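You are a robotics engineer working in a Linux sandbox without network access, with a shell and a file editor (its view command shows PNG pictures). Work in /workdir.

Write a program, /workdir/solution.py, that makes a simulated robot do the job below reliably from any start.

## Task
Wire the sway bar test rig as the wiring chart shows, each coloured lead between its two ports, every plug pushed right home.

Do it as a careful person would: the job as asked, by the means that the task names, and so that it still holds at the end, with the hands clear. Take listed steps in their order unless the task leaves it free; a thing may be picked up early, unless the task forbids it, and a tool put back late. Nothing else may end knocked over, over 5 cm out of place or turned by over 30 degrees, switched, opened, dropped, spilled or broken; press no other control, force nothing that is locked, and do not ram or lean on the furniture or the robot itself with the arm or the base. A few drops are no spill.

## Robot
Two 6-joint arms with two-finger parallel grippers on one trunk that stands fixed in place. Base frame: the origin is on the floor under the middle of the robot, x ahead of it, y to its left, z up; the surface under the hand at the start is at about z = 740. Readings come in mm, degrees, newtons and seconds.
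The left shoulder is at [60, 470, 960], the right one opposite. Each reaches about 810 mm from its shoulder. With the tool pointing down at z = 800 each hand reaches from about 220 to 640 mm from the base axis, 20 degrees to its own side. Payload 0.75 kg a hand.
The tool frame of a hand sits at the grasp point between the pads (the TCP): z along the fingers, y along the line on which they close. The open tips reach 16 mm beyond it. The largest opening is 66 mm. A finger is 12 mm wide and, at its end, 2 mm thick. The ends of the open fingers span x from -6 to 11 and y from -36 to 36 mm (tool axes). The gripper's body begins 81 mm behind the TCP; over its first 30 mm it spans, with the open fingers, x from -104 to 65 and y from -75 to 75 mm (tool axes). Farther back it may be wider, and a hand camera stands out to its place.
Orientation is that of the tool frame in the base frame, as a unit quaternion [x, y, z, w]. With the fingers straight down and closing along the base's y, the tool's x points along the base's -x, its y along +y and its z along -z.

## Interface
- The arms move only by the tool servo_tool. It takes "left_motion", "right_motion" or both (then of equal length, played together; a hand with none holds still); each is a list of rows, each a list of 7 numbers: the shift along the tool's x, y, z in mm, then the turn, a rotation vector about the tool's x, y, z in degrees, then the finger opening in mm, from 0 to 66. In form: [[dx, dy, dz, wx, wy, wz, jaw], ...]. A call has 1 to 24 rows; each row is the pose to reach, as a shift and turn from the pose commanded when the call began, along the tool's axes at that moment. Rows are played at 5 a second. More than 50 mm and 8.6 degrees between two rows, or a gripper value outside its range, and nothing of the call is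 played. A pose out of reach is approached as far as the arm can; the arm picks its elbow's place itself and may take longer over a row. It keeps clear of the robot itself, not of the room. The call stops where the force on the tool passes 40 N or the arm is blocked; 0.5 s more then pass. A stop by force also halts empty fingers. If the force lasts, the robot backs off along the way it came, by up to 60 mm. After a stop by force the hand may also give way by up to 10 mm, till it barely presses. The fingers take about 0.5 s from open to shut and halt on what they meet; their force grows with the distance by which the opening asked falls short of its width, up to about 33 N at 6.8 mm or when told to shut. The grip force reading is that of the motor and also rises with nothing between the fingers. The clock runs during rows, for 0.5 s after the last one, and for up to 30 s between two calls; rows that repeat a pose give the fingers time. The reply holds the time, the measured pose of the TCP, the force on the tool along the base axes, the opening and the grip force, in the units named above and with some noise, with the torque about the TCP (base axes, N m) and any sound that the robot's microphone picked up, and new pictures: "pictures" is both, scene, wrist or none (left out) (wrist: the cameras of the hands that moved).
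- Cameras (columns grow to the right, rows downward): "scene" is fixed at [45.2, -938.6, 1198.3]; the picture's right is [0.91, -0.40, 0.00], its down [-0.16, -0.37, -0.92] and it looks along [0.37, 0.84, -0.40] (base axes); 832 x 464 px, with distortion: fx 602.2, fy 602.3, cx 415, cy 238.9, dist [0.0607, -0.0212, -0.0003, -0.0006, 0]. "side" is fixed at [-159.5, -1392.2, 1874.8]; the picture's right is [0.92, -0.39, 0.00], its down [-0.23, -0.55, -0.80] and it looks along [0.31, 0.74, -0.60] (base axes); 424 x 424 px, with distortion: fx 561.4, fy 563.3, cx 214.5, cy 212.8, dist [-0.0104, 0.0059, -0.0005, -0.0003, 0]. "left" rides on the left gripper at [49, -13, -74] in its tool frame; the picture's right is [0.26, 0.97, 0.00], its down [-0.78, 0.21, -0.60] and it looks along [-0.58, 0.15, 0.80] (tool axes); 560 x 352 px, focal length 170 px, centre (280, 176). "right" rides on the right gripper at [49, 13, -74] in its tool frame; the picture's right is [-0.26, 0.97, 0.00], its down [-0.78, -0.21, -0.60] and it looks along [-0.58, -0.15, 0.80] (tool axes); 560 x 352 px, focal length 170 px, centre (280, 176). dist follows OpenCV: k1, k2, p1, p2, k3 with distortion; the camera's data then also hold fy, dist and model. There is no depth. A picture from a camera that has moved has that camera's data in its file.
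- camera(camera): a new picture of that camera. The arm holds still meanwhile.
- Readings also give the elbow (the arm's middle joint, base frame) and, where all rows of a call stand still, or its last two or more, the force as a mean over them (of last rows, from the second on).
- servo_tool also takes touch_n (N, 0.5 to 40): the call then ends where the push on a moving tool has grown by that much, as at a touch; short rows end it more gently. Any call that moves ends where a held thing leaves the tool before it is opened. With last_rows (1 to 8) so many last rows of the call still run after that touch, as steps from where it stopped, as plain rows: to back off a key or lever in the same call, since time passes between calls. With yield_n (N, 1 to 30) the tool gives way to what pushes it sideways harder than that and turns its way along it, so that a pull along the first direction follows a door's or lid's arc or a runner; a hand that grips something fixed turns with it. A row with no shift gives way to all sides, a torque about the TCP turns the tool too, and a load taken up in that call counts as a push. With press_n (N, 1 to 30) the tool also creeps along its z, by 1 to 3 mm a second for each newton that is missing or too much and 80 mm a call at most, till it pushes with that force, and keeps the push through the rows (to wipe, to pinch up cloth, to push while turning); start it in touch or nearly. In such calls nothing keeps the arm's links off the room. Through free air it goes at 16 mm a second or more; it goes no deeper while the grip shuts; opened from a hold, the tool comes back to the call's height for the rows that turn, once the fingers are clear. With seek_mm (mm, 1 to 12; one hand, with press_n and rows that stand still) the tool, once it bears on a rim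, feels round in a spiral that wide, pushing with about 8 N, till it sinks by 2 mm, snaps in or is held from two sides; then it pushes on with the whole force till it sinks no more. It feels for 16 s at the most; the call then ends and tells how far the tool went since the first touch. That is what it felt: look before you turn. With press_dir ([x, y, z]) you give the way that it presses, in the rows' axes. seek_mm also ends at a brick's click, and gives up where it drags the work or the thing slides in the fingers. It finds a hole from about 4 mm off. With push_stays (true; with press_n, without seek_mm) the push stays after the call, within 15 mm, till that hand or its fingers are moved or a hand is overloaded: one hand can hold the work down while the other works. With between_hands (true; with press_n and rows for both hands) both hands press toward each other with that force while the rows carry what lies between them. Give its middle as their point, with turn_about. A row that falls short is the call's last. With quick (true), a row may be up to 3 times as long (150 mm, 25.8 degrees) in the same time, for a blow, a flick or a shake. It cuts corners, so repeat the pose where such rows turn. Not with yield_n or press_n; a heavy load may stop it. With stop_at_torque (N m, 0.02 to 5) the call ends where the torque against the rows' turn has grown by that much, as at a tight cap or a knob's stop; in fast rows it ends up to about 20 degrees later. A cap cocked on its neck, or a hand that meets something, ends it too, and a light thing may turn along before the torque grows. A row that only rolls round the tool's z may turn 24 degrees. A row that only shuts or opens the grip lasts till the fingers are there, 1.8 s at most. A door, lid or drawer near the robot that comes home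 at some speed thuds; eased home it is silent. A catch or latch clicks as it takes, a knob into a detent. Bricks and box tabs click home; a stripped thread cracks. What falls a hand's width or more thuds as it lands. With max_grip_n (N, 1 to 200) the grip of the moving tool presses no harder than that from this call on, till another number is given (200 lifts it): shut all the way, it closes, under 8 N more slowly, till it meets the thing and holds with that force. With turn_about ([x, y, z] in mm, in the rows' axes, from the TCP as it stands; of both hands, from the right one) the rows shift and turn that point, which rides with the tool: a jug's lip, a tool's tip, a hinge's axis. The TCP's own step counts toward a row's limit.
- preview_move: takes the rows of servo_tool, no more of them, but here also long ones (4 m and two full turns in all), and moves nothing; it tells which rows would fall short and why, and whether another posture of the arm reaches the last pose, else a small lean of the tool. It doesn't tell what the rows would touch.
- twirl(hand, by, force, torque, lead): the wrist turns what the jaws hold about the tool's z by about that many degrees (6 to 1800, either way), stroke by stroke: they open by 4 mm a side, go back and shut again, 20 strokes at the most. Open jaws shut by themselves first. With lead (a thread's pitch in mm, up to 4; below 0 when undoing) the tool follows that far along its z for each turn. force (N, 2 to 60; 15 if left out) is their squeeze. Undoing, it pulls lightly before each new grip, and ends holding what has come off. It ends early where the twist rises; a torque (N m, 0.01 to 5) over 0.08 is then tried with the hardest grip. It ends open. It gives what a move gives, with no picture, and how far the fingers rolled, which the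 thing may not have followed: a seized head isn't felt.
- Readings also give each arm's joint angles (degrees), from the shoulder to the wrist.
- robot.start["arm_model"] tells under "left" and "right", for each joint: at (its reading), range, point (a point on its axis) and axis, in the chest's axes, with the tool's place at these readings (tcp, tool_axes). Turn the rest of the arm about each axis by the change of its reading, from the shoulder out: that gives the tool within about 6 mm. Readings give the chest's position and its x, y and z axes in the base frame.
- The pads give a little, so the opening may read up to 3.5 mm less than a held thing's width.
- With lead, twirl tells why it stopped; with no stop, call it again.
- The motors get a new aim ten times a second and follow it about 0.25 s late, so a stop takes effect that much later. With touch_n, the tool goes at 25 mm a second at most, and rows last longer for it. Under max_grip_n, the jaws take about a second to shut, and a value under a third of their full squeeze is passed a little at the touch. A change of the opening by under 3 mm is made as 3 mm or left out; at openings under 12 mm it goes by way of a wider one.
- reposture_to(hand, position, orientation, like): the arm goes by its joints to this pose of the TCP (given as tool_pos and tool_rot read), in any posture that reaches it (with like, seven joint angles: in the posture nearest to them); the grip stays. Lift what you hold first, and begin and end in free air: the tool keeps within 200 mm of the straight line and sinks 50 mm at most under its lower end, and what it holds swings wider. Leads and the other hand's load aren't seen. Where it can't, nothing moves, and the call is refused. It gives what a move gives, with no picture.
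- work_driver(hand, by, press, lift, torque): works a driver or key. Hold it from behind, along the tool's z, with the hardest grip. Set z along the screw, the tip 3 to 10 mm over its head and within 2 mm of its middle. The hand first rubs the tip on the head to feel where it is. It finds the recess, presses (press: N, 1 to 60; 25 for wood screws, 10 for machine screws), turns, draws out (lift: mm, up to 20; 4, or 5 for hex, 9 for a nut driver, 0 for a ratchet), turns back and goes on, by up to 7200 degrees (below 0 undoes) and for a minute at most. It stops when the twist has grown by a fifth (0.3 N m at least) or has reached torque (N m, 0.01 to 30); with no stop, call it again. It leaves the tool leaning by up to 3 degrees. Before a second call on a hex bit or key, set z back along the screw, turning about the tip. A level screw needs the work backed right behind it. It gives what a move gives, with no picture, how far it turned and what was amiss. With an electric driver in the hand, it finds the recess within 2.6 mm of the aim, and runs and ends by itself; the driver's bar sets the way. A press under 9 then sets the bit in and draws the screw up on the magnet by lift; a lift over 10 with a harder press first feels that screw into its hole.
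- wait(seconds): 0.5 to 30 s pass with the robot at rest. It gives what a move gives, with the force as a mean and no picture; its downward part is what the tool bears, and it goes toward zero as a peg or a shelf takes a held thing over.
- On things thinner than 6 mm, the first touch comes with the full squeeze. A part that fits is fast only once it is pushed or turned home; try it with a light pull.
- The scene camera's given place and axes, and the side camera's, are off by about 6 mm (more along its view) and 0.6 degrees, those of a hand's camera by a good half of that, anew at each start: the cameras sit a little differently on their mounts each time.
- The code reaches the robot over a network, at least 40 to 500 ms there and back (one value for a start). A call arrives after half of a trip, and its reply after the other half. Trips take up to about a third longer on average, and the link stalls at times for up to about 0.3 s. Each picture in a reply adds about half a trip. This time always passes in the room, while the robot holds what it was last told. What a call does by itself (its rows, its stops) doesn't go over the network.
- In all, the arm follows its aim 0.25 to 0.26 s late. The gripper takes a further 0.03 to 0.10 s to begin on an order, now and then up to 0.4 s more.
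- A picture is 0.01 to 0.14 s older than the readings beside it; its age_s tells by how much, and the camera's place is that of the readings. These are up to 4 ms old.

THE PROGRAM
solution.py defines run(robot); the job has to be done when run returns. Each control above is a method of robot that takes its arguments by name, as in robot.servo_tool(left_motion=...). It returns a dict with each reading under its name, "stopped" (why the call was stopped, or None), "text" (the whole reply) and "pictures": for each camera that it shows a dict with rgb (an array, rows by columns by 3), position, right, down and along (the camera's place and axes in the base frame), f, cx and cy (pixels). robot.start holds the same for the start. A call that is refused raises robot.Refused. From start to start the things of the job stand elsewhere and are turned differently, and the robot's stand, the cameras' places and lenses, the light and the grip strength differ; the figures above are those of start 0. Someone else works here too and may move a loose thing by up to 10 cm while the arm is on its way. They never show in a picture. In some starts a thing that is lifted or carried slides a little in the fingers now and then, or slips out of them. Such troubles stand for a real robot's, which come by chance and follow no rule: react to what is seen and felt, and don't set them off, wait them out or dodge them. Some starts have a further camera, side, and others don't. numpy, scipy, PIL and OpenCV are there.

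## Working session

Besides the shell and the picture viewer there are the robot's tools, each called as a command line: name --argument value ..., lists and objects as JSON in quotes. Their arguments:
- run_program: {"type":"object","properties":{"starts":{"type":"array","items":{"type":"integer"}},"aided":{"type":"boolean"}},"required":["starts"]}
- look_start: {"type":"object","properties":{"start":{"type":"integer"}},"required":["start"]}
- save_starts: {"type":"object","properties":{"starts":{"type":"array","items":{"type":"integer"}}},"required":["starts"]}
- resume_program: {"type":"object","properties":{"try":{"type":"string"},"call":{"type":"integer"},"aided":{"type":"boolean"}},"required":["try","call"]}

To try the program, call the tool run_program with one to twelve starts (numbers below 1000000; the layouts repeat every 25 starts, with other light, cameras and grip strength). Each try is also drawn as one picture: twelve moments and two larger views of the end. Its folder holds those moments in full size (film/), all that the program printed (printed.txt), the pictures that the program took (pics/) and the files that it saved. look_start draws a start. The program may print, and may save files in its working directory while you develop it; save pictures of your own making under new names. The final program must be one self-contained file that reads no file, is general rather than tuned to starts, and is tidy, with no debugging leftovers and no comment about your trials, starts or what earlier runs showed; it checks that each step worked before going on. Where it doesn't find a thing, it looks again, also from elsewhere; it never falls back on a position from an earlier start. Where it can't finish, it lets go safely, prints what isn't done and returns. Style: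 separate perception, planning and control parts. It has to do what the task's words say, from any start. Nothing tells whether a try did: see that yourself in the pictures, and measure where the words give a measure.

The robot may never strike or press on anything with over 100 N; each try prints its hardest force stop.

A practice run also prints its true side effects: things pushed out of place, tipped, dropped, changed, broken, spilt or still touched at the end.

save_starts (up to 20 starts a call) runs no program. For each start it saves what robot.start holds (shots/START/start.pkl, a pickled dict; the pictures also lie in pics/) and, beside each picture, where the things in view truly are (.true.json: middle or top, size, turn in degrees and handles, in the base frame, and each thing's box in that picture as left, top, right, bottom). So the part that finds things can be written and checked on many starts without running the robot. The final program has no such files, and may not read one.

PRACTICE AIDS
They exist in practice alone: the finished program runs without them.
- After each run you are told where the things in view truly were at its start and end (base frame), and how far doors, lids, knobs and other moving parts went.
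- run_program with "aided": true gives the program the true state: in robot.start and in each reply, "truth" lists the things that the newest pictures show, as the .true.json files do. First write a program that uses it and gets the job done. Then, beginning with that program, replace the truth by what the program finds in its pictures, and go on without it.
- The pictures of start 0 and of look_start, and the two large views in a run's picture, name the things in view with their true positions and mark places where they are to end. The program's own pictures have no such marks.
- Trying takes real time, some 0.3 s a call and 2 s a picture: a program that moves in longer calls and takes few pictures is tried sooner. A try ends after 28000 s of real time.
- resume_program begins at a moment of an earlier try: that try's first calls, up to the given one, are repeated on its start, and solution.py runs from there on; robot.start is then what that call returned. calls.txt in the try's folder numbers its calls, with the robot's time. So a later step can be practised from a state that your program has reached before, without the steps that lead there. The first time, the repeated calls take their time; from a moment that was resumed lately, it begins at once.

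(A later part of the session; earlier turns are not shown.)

```bash
cd /workdir; sed -n 1,420p src/f_job.py
```

```text
# ======================================================================================
# The job
# ======================================================================================

SEARCH_PLANE = lying((545, 0, 775), 0)  # upright across the table; the first pictures are searched on it
# Hand poses for pictures, for the left arm; the right one mirrors them. Place, heading, tilt:
FAR_LOOKS = ((400, 60, 900, 0, 50), (390, 130, 900, -5, 45), (400, 0, 890, -10, 50))
# Share of the way out to the rig's end, distance from its face, height, heading, tilt, roll:
NEAR_LOOKS = ((1.0, 65, 850, -15, 45, 0), (1.0, 70, 805, 15, 20, 0), (0.8, 65, 860, 0, 45, 20),
              (0.4, 65, 830, 15, 20, 0), (0.2, 70, 830, -30, 5, 0), (0.1, 80, 820, 0, 25, -20),
              (0.0, 65, 860, -15, 45, 0))
# Place in the rig's frame, tilt:
CHART_LOOKS = ((0, 30, 290, 62), (-40, -30, 280, 60), (-40, 100, 280, 60), (-80, 30, 250, 60), (-110, 30, 190, 60))
# By how much each further round of pictures is taken from elsewhere.
ELSEWHERE = np.array([(0, 0, 0), (-25, 45, 20), (-10, -45, 10), (-45, 20, 40), (0, 80, 25)], float)
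MOST_STEPS = 100
MOST_PRESSES = {False: 6, True: 3}  # in a row, of a plug that has not, or has, snapped in


class Job:
    def __init__(self, robot):
        self.arms = [Arm(robot, side) for side in SIDES]
        self.bench = Bench(SEARCH_PLANE)
        self.busy = None  # the arm that is over the table
        self.held = None  # the plug that it holds, with its pose in the tool's frame
        self.way = None   # the tool poses by which it has carried that plug
        self.surveys = 0
        self.missed = 0   # how many plugs the last survey did not find
        self.idle = 0     # how many surveys in a row have shown nothing to do
        self.snag_force = 20  # what pull ends a carry; it grows with each, since the joints' friction shows in it

    # ---- Looking ----

    def park(self, arm):
        arm.jaw = OPEN
        arm.travel(arm.raised(880), hand_pose((330, 380 * arm.sign, 980), tilt=10))

    def use(self, arm):
        """Clears the table for an arm."""
        if self.busy not in (arm, None):
            self.park(self.busy)
        self.busy = arm

    def look_from(self, arm, place, heading, tilt, roll=0):
        """A list of one picture, with the fingers tilted as far toward `tilt` as the arm allows; else of none."""
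        for less in (0, 8, 16, 24):
            tool = hand_pose(place, heading, tilt - less, roll)
            if reaches(arm.calibration, tool):
                self.use(arm)
                arm.travel(tool)
                return [arm.look()]
        dbg("unreachable look", arm.side, place)
        return []

    def look_at(self, arm, *points, distance=115.0):
        """A picture from above of the first of some points of the table that the arm can get one of, or None."""
        for point in points:
            tool = plan_look(arm, np.r_[point[:2], table_height(self.bench.rig)], distance)
            if tool:
                self.use(arm)
                arm.jaw = OPEN
                arm.travel(arm.raised(), tool)
                return arm.look()
        return None

    def fit_rig(self, rig, pictures, edges, least):
        """Fits the rig and the arms to the rings in the pictures, if that explains so many rings for each arm."""
        sightings = []
        for arm in self.arms:
            for picture in map(arm.calibration.place, pictures[arm]):
                rings = find_rings(picture, rig)
                named = (name_rings_by_place if edges else name_rings_by_pattern)(picture, rings, rig)
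                sightings += [(arm.side, picture, named)] * bool(named)
        fitted, rig = adjust({arm.side: arm.calibration for arm in self.arms}, rig, sightings, edges)
        explained = Counter()
        for side, picture, named in sightings:
            explained[side] += count_explained(picture, named, rig, fitted[side])
        dbg("rings", [(side[0], len(named)) for side, _, named in sightings], dict(explained), rig.p, rig.heading)
        if min(explained[side] for side in SIDES) < least:
            return False
        self.bench.rig = rig
        for arm in self.arms:
            arm.calibration = fitted[arm.side]
        return True

    def find_rig(self, pictures):
        for shift in ELSEWHERE:
            for arm, (x, y, z, heading, tilt) in itertools.product(self.arms, FAR_LOOKS):
                pictures[arm] += self.look_from(arm, (x, y * arm.sign, z) + shift, heading * arm.sign, tilt)
            rig = locate_rig(itertools.chain(*pictures.values()), SEARCH_PLANE)
            if rig and self.fit_rig(rig, pictures, {}, least=12):
                return
        raise Setback("the rig was not found")

    def calibrate(self, pictures):
        """Learns from close pictures of the rig where each arm's tool and camera truly are."""
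        for shift in ELSEWHERE:
            rig = self.bench.rig
            for arm, (share, back, z, heading, tilt, roll) in itertools.product(self.arms[::-1], NEAR_LOOKS):
                inner, outer = 30 * arm.sign, (rig @ SOCKETS[0 if arm.sign > 0 else 11])[1]
                place = (rig.p[0] - back, inner + share * (outer - inner), z) + shift
                pictures[arm] += self.look_from(arm, place, heading * arm.sign, tilt, roll * arm.sign)
            edges = {arm.side: (pictures[arm][0], find_finger_edges(pictures[arm])) for arm in self.arms}
            if all(self.fit_rig(self.bench.rig, pictures, edges, least) for least in (25, 40)):
                dbg_cal(self)
                return
        raise Setback("the sockets were not seen well enough")

    def find_wiring(self):
        rig = self.bench.rig
        arm = self.arms[int(rig.p[1] < 0)]
        for shift, (x, y, z, tilt) in itertools.product(ELSEWHERE[:3], CHART_LOOKS):
            for picture in self.look_from(arm, rig @ (x, y * arm.sign, z) + shift * [1, 1, 0], 0, tilt):
                self.bench.wiring = read_chart(picture, rig)
            if self.bench.wiring:
                return
        raise Setback("the chart could not be read")

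    def survey(self):
        """Looks the table over for the loose plugs, each time from other places."""
        bench, shift = self.bench, ELSEWHERE[self.surveys % len(ELSEWHERE)]
        self.surveys += 1
        for row, y in enumerate((-330, -150, 20, 170, 340)[::-self.busy.sign]):
            for x in (-160, -70)[::(-1) ** row]:
                point = bench.rig @ (x, y, 0) + shift
                picture = self.look_at(self.arms[int(point[1] < 0)], point, distance=130)
                if picture:
                    bench.update(bench.view(picture))
        self.missed = bench.missing()
        dbg("survey", [(p.colour, p.pose.p[:2].round().tolist(), round(p.pose.heading), round(p.trust, 2)) for p in bench.loose])

    def look_again(self, arm, point):
        """Looks at the loose plugs round a point from right above it, since they may have moved."""
        picture = self.look_at(arm, point)
        if picture:
            self.bench.update(self.bench.view(picture))

    def hover(self, arm, grip):
        """Brings the fingers over a grip's place. Gives the view from there."""
        self.use(arm)
        arm.jaw = 30
        arm.travel(arm.raised(), grip.tool.shifted(80 * grip.up), grip.tool.shifted(38 * grip.up))
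        return self.bench.view(arm.look())

    def check_seat(self, socket):
        """Looks at a plug in its socket. One that seems to have come out, even a little, no longer counts as home."""
        bench, seat = self.bench, self.bench.filled[socket]
        point = at_socket(bench.rig, socket).p - 15 * X
        arm = max(self.arms, key=lambda arm: arm.sign * point[1] + 60 * (arm is self.busy))
        picture = self.look_at(arm, *point + ELSEWHERE)
        if picture is None:
            raise Setback("a socket is out of sight")
        bench.update(bench.view(picture))
        seat.seen = True
        before, seat.depth = seat.depth, seated_depth(View(picture, bench.rig), bench.wiring[socket], bench.rig, socket)
        if ring_shows(picture, bench.rig, socket):
            dbg("  RING SHOWS", socket)
            seat.snapped = seat.home = False
        elif before and seat.depth and seat.depth < min(before, PIN_LENGTH - 1.5) - 3:
            seat.home = False

    # ---- Handling ----

    def pick(self, arm, plug):
        """Takes a loose plug up. Tells whether it is held firmly."""
        try:
            self.held, firm = self.grip_plug(arm, plug)
        except Setback:
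            self.bench.failed.append(plug)
            raise
        self.bench.loose = [other for other in self.bench.loose if other is not plug]
        return firm

    def grip_plug(self, arm, plug):
        """Shuts the fingers on a plug after a last look from close by. Gives the held plug and whether it is firm."""
        bench = self.bench
        grip, retry = plan_grip(arm, plug, bench), bench.failures(plug) > 0
        seen = find_again(self.hover(arm, grip), plug, bench.rig)
        if seen is None and not retry:
            raise Setback(f"the {plug.colour} plug does not show from close by")
        seen = seen or plug
        grip = plan_grip(arm, seen, bench) or grip
        dbg("  plug", seen.pose.p, seen.pose.heading, "moved", (plug.pose.inverse() @ seen.pose).p[:2], seen.trust,
            "grip", (seen.pose.inverse() @ grip.tool @ (PAD_DEPTH * Z))[::2], grip.opening, grip.cost, "" if grip.firm else "LOOSE")
        if grip.cost > 1:
            bench.doubt(seen.pose.p, hard=False)
        close_on(arm, grip)
        by_body = 12 < arm.gap < (13.8 if grip.crowded else 19.2)
        if not (by_body or (arm.holds and (retry or not grip.firm))):
            raise Setback(f"the {plug.colour} plug was not gripped well")
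        on_edge = 0.4 * max(0, arm.gap - 13) * by_body  # a plug that lies on an edge is as much higher as it is wider
        return Plug(plug.colour, held_pose(arm.tool, seen.pose.shifted(on_edge * Z))), grip.firm and by_body

    def carry(self, arm, tool):
        """Takes the held plug to a tool pose, feeling for snags."""
        self.way = plan_carry(arm.tool, self.held.pose, tool, self.bench)
        try:
            arm.travel(*self.way, stride=30, touch_n=self.snag_force)
        except Setback:
            self.snag_force = min(self.snag_force + 3, 40)
            raise
        if not arm.holds:
            raise Setback(f"the {self.held.colour} plug has slipped out of the fingers")

    def take_back(self, arm):
        """Takes the held plug back to the table by the way it came, which undoes a snag."""
        back, away = plan_retreat(arm.tool, self.held.pose, self.way, self.bench.rig)
        dbg("SNAG", arm.tool.p, self.snag_force)
        with suppress(Setback):
            arm.travel(*back, stride=20)
            arm.travel(away, stride=20, touch_n=self.snag_force)
        self.drop_off(arm)

    def drop_off(self, arm):
        """Lets go of the held plug on the table, and sees where it has come to lie."""
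        place, self.held, self.way = (arm.tool @ self.held.pose).p, None, None
        let_go(arm, 26)
        self.look_again(arm, place)

    def lay_down(self, arm, taker, near, view):
        """Lays the held plug on a bare spot near a place."""
        tool = plan_spot(arm, taker, self.held, self.bench, view, near)
        if tool is None:
            raise Setback("there is no room to lay a plug down")
        dbg("  spot", (tool @ self.held.pose).p, (tool @ self.held.pose).heading)
        self.carry(arm, tool.shifted(HOVER * Z))
        come_down(arm, tool)
        self.drop_off(arm)

    def lay_out(self, move):
        """Lays a plug where it is in nobody's way and its taker can grip it."""
        arm, bench = move.arm, self.bench
        near = plan_place(move, bench)
        bench.layouts[move.plug.colour] += 1
        view = bench.view(self.look_at(arm, near, distance=130) or arm.look())
        self.pick(arm, move.plug)
        self.lay_down(arm, move.taker, near, view)

    def draw(self, move):
        """Draws a plug out from under what lies on it, by a clear part of its cord."""
        bench, plug = self.bench, move.plug
        picture = self.look_at(move.arm, *plug.pose @ np.outer((-75, -40, 0), X), distance=130)
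        arms = sorted(self.arms, key=lambda arm: arm is not move.arm)
        plan = picture and plan_draw(arms, plug, follow_cord(bench.view(picture), plug), bench)
        bench.drawn += [plug] * (1 if plan else 2)
        if not plan:
            dbg("  no clear cord")
            return
        arm, grip, shift = plan
        dbg("  cord", grip.tool.p, shift)
        grip.tool = find_cord(self.hover(arm, grip), plug.colour, grip.tool)
        if grip.tool is None:
            raise Setback(f"the {plug.colour} cord does not show from close by")
        bench.doubt(plug.pose.p, hard=False)
        close_on(arm, grip)
        if not (arm.holds and arm.gap < 4):
            raise Setback(f"the {plug.colour} cord was not gripped alone")
        lifted = grip.tool.shifted(DRAW_LIFT * Z)
        arm.travel(lifted, lifted.shifted(shift), stride=20, touch_n=self.snag_force)
        bench.loose = [other for other in bench.loose if other is not plug]
        let_go(arm)
        self.look_again(arm, plug.pose.p + shift)

    def insert(self, move):
        """Takes a plug to its socket, from above so that it gets no cord before its face, and pushes it in.

        Where the fingers would meet the rig before it is home, they only start it, and grip it anew later.
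        """
        arm, socket, rig = move.arm, move.socket, self.bench.rig
        firm = self.pick(arm, move.plug)
        roll, room = plan_roll(arm, socket, self.held.pose, rig), headroom(self.held.pose)
        if roll is None or not firm:
            raise Setback("the plug is not held so that it can go in")
        work = Insertion(arm, at_socket(rig, socket, 0, roll), self.held.pose)
        self.carry(arm, work.tool_at(-19).shifted(24 * Z))
        only_start = room < 2.5
        try:
            work.enter()
            work.push_home(*((12, max(CAUGHT_DEPTH, PIN_LENGTH + room - 3)) if only_start else (24, MOST_DEPTH)))
            if not (arm.snapped or (only_start and work.tip[0] > CAUGHT_DEPTH - 1)):
                raise Setback("the plug did not go in")
        except Setback as setback:
            dbg("  TROUBLE", setback, work.tip)
            if not arm.holds or work.tip[0] < 3:
                raise
            if not arm.snapped and work.draw_out(most=6):
                self.way = None
                raise
            work.stopped = True
        self.leave(arm, socket, Seat(arm.snapped, arm.snapped and not (only_start or work.stopped)))

    def leave(self, arm, socket, seat):
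        """Lets go of a plug in a socket, and sees whether it stays there."""
        self.held, self.way, self.bench.filled[socket] = None, None, seat
        let_go(arm, arm.gap + 9)
        self.check_seat(socket)
        if seat.home:
            self.bench.presses[socket] = 0

    def press_again(self, socket):
        """Grips a plug anew that sticks in its socket, and pushes it home; one that won't go is drawn out."""
        bench, seat = self.bench, self.bench.filled[socket]
        bench.presses[socket] += 1
        dbg("PRESS", socket, seat)
        rolls = {arm: plan_roll(arm, socket, USUAL_HOLD, bench.rig) for arm in self.arms}
        arm = min((arm for arm in self.arms if rolls[arm] is not None), key=lambda arm: abs(rolls[arm]))
        pose = at_socket(bench.rig, socket, np.clip(seat.depth or 11, 8, 14), rolls[arm])
        grip = Grip(pose @ Pose(-2 * X) @ USUAL_HOLD.inverse(), 27, up=pose.R[:, 2])
        self.use(arm)
        arm.jaw = grip.opening
        arm.travel(arm.raised(), grip.tool.shifted(65 * grip.up))
        close_on(arm, grip)
        if arm.gap < 7:
            del bench.filled[socket]
            raise Setback("there is no plug in the socket")
        held = held_pose(arm.tool, pose)
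        work = Insertion(arm, at_socket(bench.rig, socket, 0, rolls[arm]), held)
        snapped = work.push_home(most=14 if seat.snapped else 24) or seat.snapped
        if not snapped and bench.presses[socket] % 2 == 0 and work.draw_out(most=21):
            self.held = Plug(bench.wiring[socket], held)
            del bench.filled[socket]
            raise Setback("the plug would not go home")
        self.leave(arm, socket, Seat(snapped, snapped and not work.stopped))

    def put_back(self, arm):
        """Lays the held plug down somewhere near the hand."""
        rig, tool = self.bench.rig, arm.tool
        near = np.array([rig.p[0] - 150, tool.p[1]])
        self.carry(arm, Pose((min(tool.p[0], rig.p[0] - 120), near[1], table_height(rig) + CARRY_HEIGHT), tool.R))
        self.lay_down(arm, arm, near, self.bench.view(arm.look()))

    def recover(self):
        """Frees the busy hand: it lays down what it holds, and failing that lets go where it is."""
        arm = self.busy
        for _ in range(2):
            if self.held and arm.holds:
                with suppress(Setback):
                    arm.relax()
                    (self.take_back if self.way else self.put_back)(arm)
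        self.held = self.way = None
        if arm.jaw < OPEN:
            with suppress(Setback):
                let_go(arm, min(max(arm.gap + 8, 22), OPEN))
        for arm in self.arms:
            while arm.hold_ups:
                self.bench.doubt(arm.hold_ups.pop(), hard=True)

    # ---- The whole ----

    def look_over(self, sockets):
        """Looks at some plugs in the rig once more. Tells whether that has cast doubt on one."""
        before = self.bench.unfinished()
        for socket in sorted(sockets)[::self.busy.sign]:
            self.check_seat(socket)
        return self.bench.unfinished() != before

    def choose_move(self):
        """The best move, chosen anew after a look at its plug; None where there is none."""
        bench, looked = self.bench, []
        for _ in range(4):
            move = plan_move(self.arms, bench, self.busy)
            if move is None or any(length(move.plug.pose.p - place) < 30 for place in looked[-1:]):
                break
            looked.append(move.plug.pose.p)
            self.look_again(move.arm, move.plug.pose.p)
        return plan_move(self.arms, bench, self.busy)

    def press_next(self, snapped):
        """Presses a plug that isn't known to be home and has, or has not, snapped in. Tells whether there was one."""
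        bench = self.bench
        due = [socket for socket, seat in sorted(bench.filled.items())
               if not seat.home and seat.snapped == snapped and bench.presses[socket] < MOST_PRESSES[snapped]]
        if due:
            self.press_again(min(due, key=bench.presses.__getitem__))
        return bool(due)

    def move_next(self):
        """Makes the next move with a loose plug, or looks for one. Tells whether there was anything to try."""
        bench = self.bench
        if len(bench.filled) == 12 or self.idle >= len(ELSEWHERE):
            return False
        if bench.missing() > self.missed:
            self.survey()
        move = self.choose_move()
        self.idle = 0 if move else self.idle + 1
        if move is None:
            self.survey()
            return True
        dbg("MOVE", move.arm.side, move.plug.colour, move.plug.pose.p[:2], move.socket, "LAYOUT " + move.taker.side if move.taker else "DRAW" if move.socket is None else None, move.cost)
        try:
            (self.lay_out if move.taker else self.draw if move.socket is None else self.insert)(move)
        except Setback:
            bench.mishaps[move.plug.colour] += 1
            raise
        return True

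    def wire(self):
        """Plugs that have snapped in but may have been pulled since are pressed last, when nothing else can pull."""
        filled = self.bench.filled
        for _ in range(MOST_STEPS):
            try:
                self.look_over(socket for socket, seat in filled.items() if not seat.seen)
                if not (self.press_next(False) or self.move_next() or self.press_next(True) or self.look_over(filled)):
                    return
            except (Setback, ValueError, cv2.error) as setback:  # the last two, of a picture that can't be made out
                dbg("SETBACK", setback)
                print(f"Looking again, since {setback}.")
                self.recover()

    def prepare(self):
        for arm in self.arms:
            self.park(arm)
        pictures = {arm: [] for arm in self.arms}
        self.find_rig(pictures)
        self.calibrate(pictures)
        self.find_wiring()

    def clear_hands(self):
        for arm in self.arms:
            for _ in range(3):
```

```bash
cd /workdir; sed -n 420,460p src/f_job.py; cat src/dbg.py; cat src/a_geometry.py; cat src/b_calib.py
```

```text
            for _ in range(3):
                with suppress(Setback):
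                    self.park(arm)
                    break

    def report(self):
        bench = self.bench
        for socket in bench.unfinished():
            state = "is not pushed right home in" if socket in bench.filled else "is missing from"
            print(f"Not done: the {bench.wiring[socket]} plug {state} port {socket + 1} from the left.")
        if not bench.unfinished():
            print("All six leads are wired as the chart shows, and all twelve plugs have snapped home.")

    def run(self):
        try:
            self.prepare()
        except Setback as setback:
            print(f"Not done: no lead is wired, since {setback}.")
        else:
            self.wire()
            self.report()
        finally:
            self.clear_hands()


def run(robot):
    Job(robot).run()


# ---- dev only
import pickle as _pickle, time as _time, traceback as _tb
np.set_printoptions(suppress=True, precision=1, linewidth=250, legacy='1.25')
_LINES = []
def dbg(*a):
    f = lambda v: '%.2f' % v if isinstance(v, (float, np.floating)) else str(v)
    _LINES.append('%d ' % (len(SPY.log) - 1) + ' '.join(map(f, a)))
def dbg_cal(job):
    _pickle.dump((job.bench.rig.p, job.bench.rig.heading, {a.side: a.calibration.values for a in job.arms}), open('cal.pkl', 'wb'))
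class _Spy:
    def __init__(s, robot): s.r = robot; s.start = robot.start; s.Refused = robot.Refused; s.log = [('start', {}, s.strip(robot.start))]
    def strip(s, rep): return dict(rep, pictures={k: {a: b for a, b in v.items() if a != 'rgb'} for k, v in (rep.get('pictures') or {}).items()})
    def __getattr__(s, name):
        def f(**kw):
            rep = getattr(s.r, name)(**kw); s.log.append((name, kw, s.strip(rep))); return rep
        return f
_run = run
def run(robot):
    spy = _Spy(robot); globals()['SPY'] = spy; t = _time.time()
    try: _run(spy)
    except Exception: _LINES.append(_tb.format_exc()); print('CRASH', _tb.format_exc()[-200:])
    finally:
        open('dbg.txt', 'w').write('\n'.join(_LINES) + '\n')
        _pickle.dump(spy.log, open('log.pkl', 'wb')); print('calls', len(spy.log), 'clock', spy.log[-1][2].get('clock'), 'real', round(_time.time() - t), 'setbacks', sum('SETBACK' in l for l in _LINES))
def dbg_off(arm, pose):
    if not arm.holds and length(arm.tool.p - pose.p) > 9: dbg("  off", arm.side[0], arm.tool.p - pose.p)
"""Wires the sway bar test rig as its chart shows.

The file has five parts: geometry, perception, planning, control, and the job that joins them.
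Lengths are in mm, angles in degrees and forces in N; places are in the base frame unless noted.
"""
import itertools
from collections import Counter
from contextlib import suppress
from dataclasses import dataclass, field, replace

import cv2
import numpy as np
from scipy import ndimage
from scipy.optimize import least_squares
from scipy.spatial.transform import Rotation

# ======================================================================================
# Geometry
# ======================================================================================

X, Y, Z = np.eye(3)
SIDES = {"left": 1, "right": -1}
REAL_JOINTS = [0, 1, 3, 4, 5, 6]


def turn(vector):
    """The rotation matrix of a rotation vector."""
    return cv2.Rodrigues(np.radians(np.asarray(vector, float)))[0]


def turn_vector(matrix):
    """The rotation vector of a rotation matrix."""
    return Rotation.from_matrix(matrix).as_rotvec(degrees=True)


def length(vector):
    return np.linalg.norm(vector, axis=-1)


def unit(vector):
    return vector / np.maximum(length(vector), 1e-9)[..., None]


def box_corners(xs, ys, zs):
    return np.array(list(itertools.product(xs, ys, zs)), float)


class Pose:
    """A place and its axes. `a @ b` carries a pose or points b from a's frame into a's parent's."""

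    def __init__(self, p=(0, 0, 0), R=np.eye(3)):
        self.p, self.R = np.array(p, float), R

    def __matmul__(self, other):
        if isinstance(other, Pose):
            return Pose(self.R @ other.p + self.p, self.R @ other.R)
        return np.asarray(other, float) @ self.R.T + self.p

    def inverse(self):
        return Pose(-self.R.T @ self.p, self.R.T)

    def shifted(self, shift):
        return Pose(self.p + shift, self.R)

    def toward(self, other, share):
        """The pose that lies this share of the way to another."""
        return Pose(self.p + share * (other.p - self.p), self.R @ turn(share * turn_vector(self.R.T @ other.R)))

    @property
    def heading(self):
        return np.degrees(np.arctan2(self.R[1, 0], self.R[0, 0]))

    @property
    def pitch(self):
        return np.degrees(np.arcsin(np.clip(self.R[2, 0], -1, 1)))


def lying(place, heading, pitch=0.0):
    """The pose whose x axis has this heading and rises by this pitch."""
    return Pose(place, turn(heading * Z) @ turn(-pitch * Y))


def hand_pose(place, heading=0.0, tilt=20.0, roll=0.0):
    """A tool pose with the fingers down, their tips tilted forward and rolled about the heading."""
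    return Pose(place, turn(heading * Z) @ turn(roll * X) @ turn(-tilt * Y) @ np.diag([-1.0, 1.0, -1.0]))


class Kinematics:
    """One arm's chain of joints."""

    def __init__(self, model, chest):
        self.points = chest @ np.array(model["point"])[REAL_JOINTS]
        self.axes = unit(np.array(model["axis"])[REAL_JOINTS] @ chest.R.T)
        self.rest = np.array(model["at"])[REAL_JOINTS]
        self.tool = chest @ Pose(model["tcp"], Rotation.from_matrix(np.transpose(model["tool_axes"])).as_matrix())

    def _chain(self, joints):
        moved, axes, points = Pose(), [], []
        for axis, point, angle in zip(self.axes, self.points, joints - self.rest):
            axes.append(moved.R @ axis)
            points.append(moved @ point)
            R = turn(axis * angle)
            moved = moved @ Pose(point - R @ point, R)
        return moved @ self.tool, np.array(axes), np.array(points)

    def forward(self, joints):
        return self._chain(joints)[0]

    def inverse(self, pose, joints):
        """The joint angles, near the given ones, that come closest to a tool pose."""
        joints = np.array(joints, float)
        for _ in range(40):
            tool, axes, points = self._chain(joints)
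            error = np.r_[pose.p - tool.p, 3 * turn_vector(pose.R @ tool.R.T)]
            if abs(error).max() < 0.01:
                break
            jacobian = np.c_[np.radians(np.cross(axes, tool.p - points)), 3 * axes].T
            change = np.linalg.solve(jacobian.T @ jacobian + 0.01 * np.eye(6), jacobian.T @ error)
            joints += change * min(1, 15 / max(abs(change).max(), 1e-9))
        return joints

    def torques(self, joints, force, place):
        """The joint torques (N m) with which the tool exerts a force at a place."""
        _, axes, points = self._chain(joints)
        return np.cross(axes, place - points) @ force / 1000


# ======================================================================================
# Perception: pictures, the rig, and how the arms and their cameras truly sit
# ======================================================================================

# The rig's frame lies in the middle of its row of sockets, with x pointing into the boxes.
SOCKET_Y = 300.0 - np.array([0, 45, 125, 170, 215, 260, 340, 385, 430, 475, 555, 600])
SOCKETS = SOCKET_Y[:, None] * Y
SOCKET_HEIGHT = 35.0
RING_RADIUS, HOLE_RADIUS = 8.0, 2.7
PATTERN_PLAY = 120.0  # about how far from its place the row of rings may show before the arms are calibrated
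RIG_BOUNDS = np.array([(-1.5, -338, -SOCKET_HEIGHT - 1), (90, 338, 42)])

# A finger in the tool frame, with y counted outward from its pad: two convex parts, and two straight edges.
FINGER_BLADE = np.array([[-3, 0.5, 16], [-3, 2.5, 16], [8, 0.5, 16], [8, 2.7, 16],
                         [-28, 7.5, -54], [-20, 26, -40], [20, 5, -39], [18.5, 26, -38]])
FINGER_ROOT = np.array([[20, 5, -39], [19.5, 26, -38], [26, 6, -44], [26, 28, -44], [28, 7, -52], [28, 30, -52],
                        [-28, 7.5, -54], [-25, 30, -54], [-22, 8, -81], [19, 8, -81], [22, 42, -81], [-22, 42, -81]])
FINGER_EDGES = np.array([[[-4.8, 1.1, 10], [-26.7, 7.3, -50]], [[9.0, 4.7, 11], [17.8, 23.0, -32]]])


def on_finger(points, finger, gap):
    """Points of a finger (+1 or -1) in the tool frame, at this opening."""
    return (points + gap / 2 * Y) * [1, finger, 1]


class Picture:
    """A hand camera's picture. `camera` is where it was taken from: x right, y down, z along."""

    def __init__(self, data, tool, joints, gap):
        self.rgb = np.asarray(data["rgb"], np.float32)
        self.focal, self.centre = data["f"], np.array([data["cx"], data["cy"]]) - 0.5
        self.joints, self.gap, self.tool = joints, gap, tool
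        self.camera = Pose(data["position"], np.transpose([data["right"], data["down"], data["along"]]))
        self.given_mount = tool.inverse() @ self.camera

    def project(self, points, camera=None):
        seen = (camera or self.camera).inverse() @ points
        return self.focal * seen[..., :2] / np.maximum(seen[..., 2:], 1.0) + self.centre

    def sample(self, image, pixels):
        pixels = pixels.astype(np.float32)
        return cv2.remap(image, pixels[..., 0], pixels[..., 1], cv2.INTER_LINEAR)

    def on_plane(self, pixels, point, normal):
        """Where the rays through some pixels meet a plane."""
        rays = np.c_[(pixels - self.centre) / self.focal, np.ones(len(pixels))] @ self.camera.R.T
        return self.camera.p + rays * ((point - self.camera.p) @ normal / (rays @ normal))[:, None]

    def shows(self, pixels, margin=0):
        size = np.array(self.rgb.shape[1::-1])
        return ((pixels >= margin) & (pixels <= size - 1 - margin)).all(-1)

    def covered_by(self, solids, margin=0):
        """The mask of the pixels that some convex solids cover."""
        mask = np.zeros(self.rgb.shape[:2], np.uint8)
        for corners in solids:
            points = np.linspace(corners[:, None], corners, 9).reshape(-1, 3)
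            points = points[(points - self.camera.p) @ self.camera.R[:, 2] > 3]
            if len(points):
                outline = cv2.convexHull(np.rint(16 * self.project(points).clip(-2e4, 2e4)).astype(np.int32))
                cv2.fillConvexPoly(mask, outline, 1, shift=4)
        return cv2.dilate(mask, np.ones((3, 3), np.uint8), iterations=margin) > 0

    def fingers(self):
        return [self.tool @ on_finger(part, finger, self.gap) for finger in (1, -1)
                for part in (FINGER_BLADE, FINGER_ROOT)]


class Calibration:
    """An arm's joint offsets (6), the turn (3) and shift (3) of its camera's mount, and the lean of its stand (2)."""

    SPREAD = np.array([3.0] * 6 + [0.4] * 3 + [3.0] * 3 + [0.4] * 2)

    def __init__(self, kinematics, values=0 * SPREAD):
        self.kinematics, self.values = kinematics, values
        shoulder = kinematics.points[1]
        self.stand = Pose(shoulder, turn([*values[12:], 0])) @ Pose(-shoulder)

    def tool(self, joints):
        """Where the tool truly is at these joint readings."""
        return self.stand @ self.kinematics.forward(joints + self.values[:6])

    def joints(self, tool, near):
        """The joint readings at which the tool truly is at this pose."""
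        return self.kinematics.inverse(self.stand.inverse() @ tool, near + self.values[:6]) - self.values[:6]

    def mount(self, picture):
        given = picture.given_mount
        return Pose(given.p + self.values[9:12], turn(self.values[6:9]) @ given.R)

    def camera(self, picture):
        return self.tool(picture.joints) @ self.mount(picture)

    def place(self, picture):
        """Gives a picture the true poses of its tool and camera."""
        picture.tool, picture.camera = self.tool(picture.joints), self.camera(picture)
        return picture


def peak_offset(before, peak, after):
    return 0.5 * (before - after) / min(before - 2 * peak + after, -1e-9)


def find_rings(picture, rig, middle=0.0, reach=(560, 80), least=0.72):
    """The pixels of the white socket rings in a part of the rig's face."""
    step, half = 0.7, 17
    radius = np.hypot(*np.mgrid[-half:half + 1, -half:half + 1]) * step
    ring = np.clip((RING_RADIUS - radius) / step + 0.5, 0, 1) * np.clip((radius - HOLE_RADIUS) / step + 0.5, 0, 1)
    ring = cv2.GaussianBlur(ring.astype(np.float32), (0, 0), 0.9 / step)
    zs, ys = np.mgrid[-reach[1]:reach[1]:step, middle - reach[0]:middle + reach[0]:step]
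    face = picture.sample(picture.rgb.min(2), picture.project(rig @ np.dstack([0 * ys, ys, zs])))
    score = cv2.matchTemplate(face, ring, cv2.TM_CCOEFF_NORMED)
    found = []
    for i, j in np.argwhere((score == ndimage.maximum_filter(score, 15)) & (score > least)):
        inner = 0 < i < score.shape[0] - 1 and 0 < j < score.shape[1] - 1
        if inner and face[i:i + 2 * half, j:j + 2 * half].std() > 6:
            found.append([0, ys[0, j + half] + step * peak_offset(*score[i, j - 1:j + 2]),
                          zs[i + half, 0] + step * peak_offset(*score[i - 1:i + 2, j])])
    pixels = picture.project(rig @ np.reshape(found, (-1, 3)))
    pixels = pixels[picture.shows(pixels, 8)]
    columns, rows = np.rint(pixels).astype(int).T
    return pixels[~picture.covered_by(picture.fingers(), 6)[rows, columns]]


def match_pattern(picture, pixels, rig):
    """The ways to name some rings that suit the uneven spacing of the sockets.

    Each is a tuple of pairs (socket, ring), and has a score and the shift (y + iz) of the rig that it implies.
    """
    matches = {}
    if len(pixels) < 5:
        return matches
    first, second = np.array(list(itertools.permutations(range(len(pixels)), 2))).T
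    upper, lower = np.array(list(itertools.combinations(range(12), 2))).T
    for swing in np.arange(-9, 10, 3):
        face = rig @ Pose(R=turn(swing * Z))
        local = face.inverse() @ picture.on_plane(pixels, face.p, face.R[:, 0])
        rings = local[:, 1] + 1j * local[:, 2]
        scale = (rings[second] - rings[first])[:, None] / (SOCKET_Y[lower] - SOCKET_Y[upper])
        for pair, span in np.argwhere(abs(scale - 1) < 0.35):
            along = (rings - rings[first[pair]]) / scale[pair, span] + SOCKET_Y[upper[span]]
            distance = abs(along[:, None] - SOCKET_Y)
            near = np.flatnonzero(distance.min(1) < 4)
            naming = tuple(zip(distance.argmin(1)[near], near))
            shifts = rings[near] - along[near]
            score = (1 - (distance.min(1)[near] / 4) ** 2).sum() - shifts.var() / PATTERN_PLAY ** 2
            if naming not in matches or score > matches[naming][0]:
                matches[naming] = score, shifts.mean()
    return matches


def locate_rig(pictures, plane):
    """A plane, shifted along itself to about where the rig stands; None where that is in doubt.

    A part of the sockets' pattern repeats, so all the pictures have a vote.
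    """
    ys = np.arange(-300, 301, 10.0)
    votes = np.zeros(len(ys))
    for picture in pictures:
        matches = match_pattern(picture, find_rings(picture, plane), plane).values()
        votes += np.max([0 * ys] + [score - abs((shift - ys) / PATTERN_PLAY) ** 2 for score, shift in matches], axis=0)
    best = ys[votes.argmax()]
    dbg("located", best, votes.max(), votes[abs(ys - best) > 150].max())
    return plane @ Pose(best * Y) if votes.max() > votes[abs(ys - best) > 150].max() + 1.5 else None


def name_rings_by_pattern(picture, pixels, rig):
    """Pairs (socket, pixel), for a rig whose place is roughly known; none where that leaves a doubt."""
    scores = {naming: score - abs(shift / PATTERN_PLAY) ** 2
              for naming, (score, shift) in match_pattern(picture, pixels, rig).items()}
    best = max(scores, key=scores.get, default=())
    rival = max((score for naming, score in scores.items() if not set(naming) & set(best)), default=0)
    return [(socket, pixels[i]) for socket, i in best] if len(best) >= 5 and scores[best] > rival + 0.5 else []


def name_rings_by_place(picture, pixels, rig, tolerance=12.0):
    """Pairs (socket, pixel) of the rings that lie where a socket is expected."""
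    distance = length(picture.on_plane(pixels, rig.p, rig.R[:, 0])[:, None] - rig @ SOCKETS)
    return [(row.argmin(), pixel) for row, pixel in zip(distance, pixels) if row.min() < tolerance]


def count_explained(picture, named, rig, calibration):
    """How many of a picture's named rings lie right where a rig's pose and a calibration put them."""
    expected = picture.project(rig @ SOCKETS[[socket for socket, _ in named]], calibration.camera(picture))
    return (length(expected - [pixel for _, pixel in named]) < 0.8).sum()


def find_finger_edges(pictures):
    """Triples (finger, edge, pixels) along the fingers' outlines, which stay sharp in the pictures' mean."""
    picture, grey = pictures[0], np.mean([p.rgb.mean(2) for p in pictures], axis=0)
    shares, offsets = np.linspace(0, 1, 30), np.arange(-30, 30.1, 0.5)
    steps = np.arange(len(offsets))
    lines = np.rint(steps[:, None, None] + (steps - steps[:, None])[..., None] * shares).astype(int)
    found = []
    for finger, edge in itertools.product((1, -1), FINGER_EDGES):
        start, end, inside = picture.project(on_finger(np.r_[edge, [[0, 8, -15]]], finger, picture.gap),
                                             picture.given_mount)
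        normal = unit(end - start)[::-1] * [1, -1]
        normal *= np.sign((start - inside) @ normal)
        pixels = start + shares[:, None] * (end - start)
        profile = picture.sample(grey, pixels[:, None] + offsets[:, None] * normal)
        rise = np.maximum(ndimage.gaussian_filter1d(profile, 2.5, axis=1, order=1), 1e-3)
        support = np.sqrt(rise)[np.arange(len(shares)), lines].sum(-1)
        line = lines[np.unravel_index(support.argmax(), support.shape)]
        weight = rise ** 3 * (abs(steps - line[:, None]) <= 4)
        found.append((finger, edge, pixels + (weight @ offsets / weight.sum(1))[:, None] * normal))
    return found


def adjust(calibrations, rig, sightings, edges):
    """Fits both arms' calibrations and the rig's pose to what was seen.

    sightings: triples (side, picture, named rings); edges: for each side, a picture and its finger edges.
    """
    def unpack(values):
        fitted = {side: Calibration(calibrations[side].kinematics, part)
                  for side, part in zip(SIDES, np.split(values[4:], 2))}
        return fitted, lying(values[:3], values[3])

    def misfit(values):
        fitted, pose = unpack(values)
        parts = [values[4:] / np.tile(Calibration.SPREAD, 2), [(values[2] - rig.p[2]) / 2]]
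        for side, picture, named in sightings:
            expected = picture.project(pose @ SOCKETS[[socket for socket, _ in named]], fitted[side].camera(picture))
            parts.append((expected - [pixel for _, pixel in named]).ravel() / 0.2)
        for side, (picture, found) in edges.items():
            for finger, edge, pixels in found:
                start, end = picture.project(on_finger(edge, finger, picture.gap), fitted[side].mount(picture))
                parts.append((pixels[::3] - start) @ (unit(end - start)[::-1] * [1, -1]) / 0.6)
        return np.concatenate(parts)

    values = np.concatenate([rig.p, [rig.heading]] + [calibrations[side].values for side in SIDES])
    for loss in ("soft_l1", "cauchy"):
        values = least_squares(misfit, values, loss=loss, f_scale=2, max_nfev=25, ftol=1e-4).x
    return unpack(values)
```

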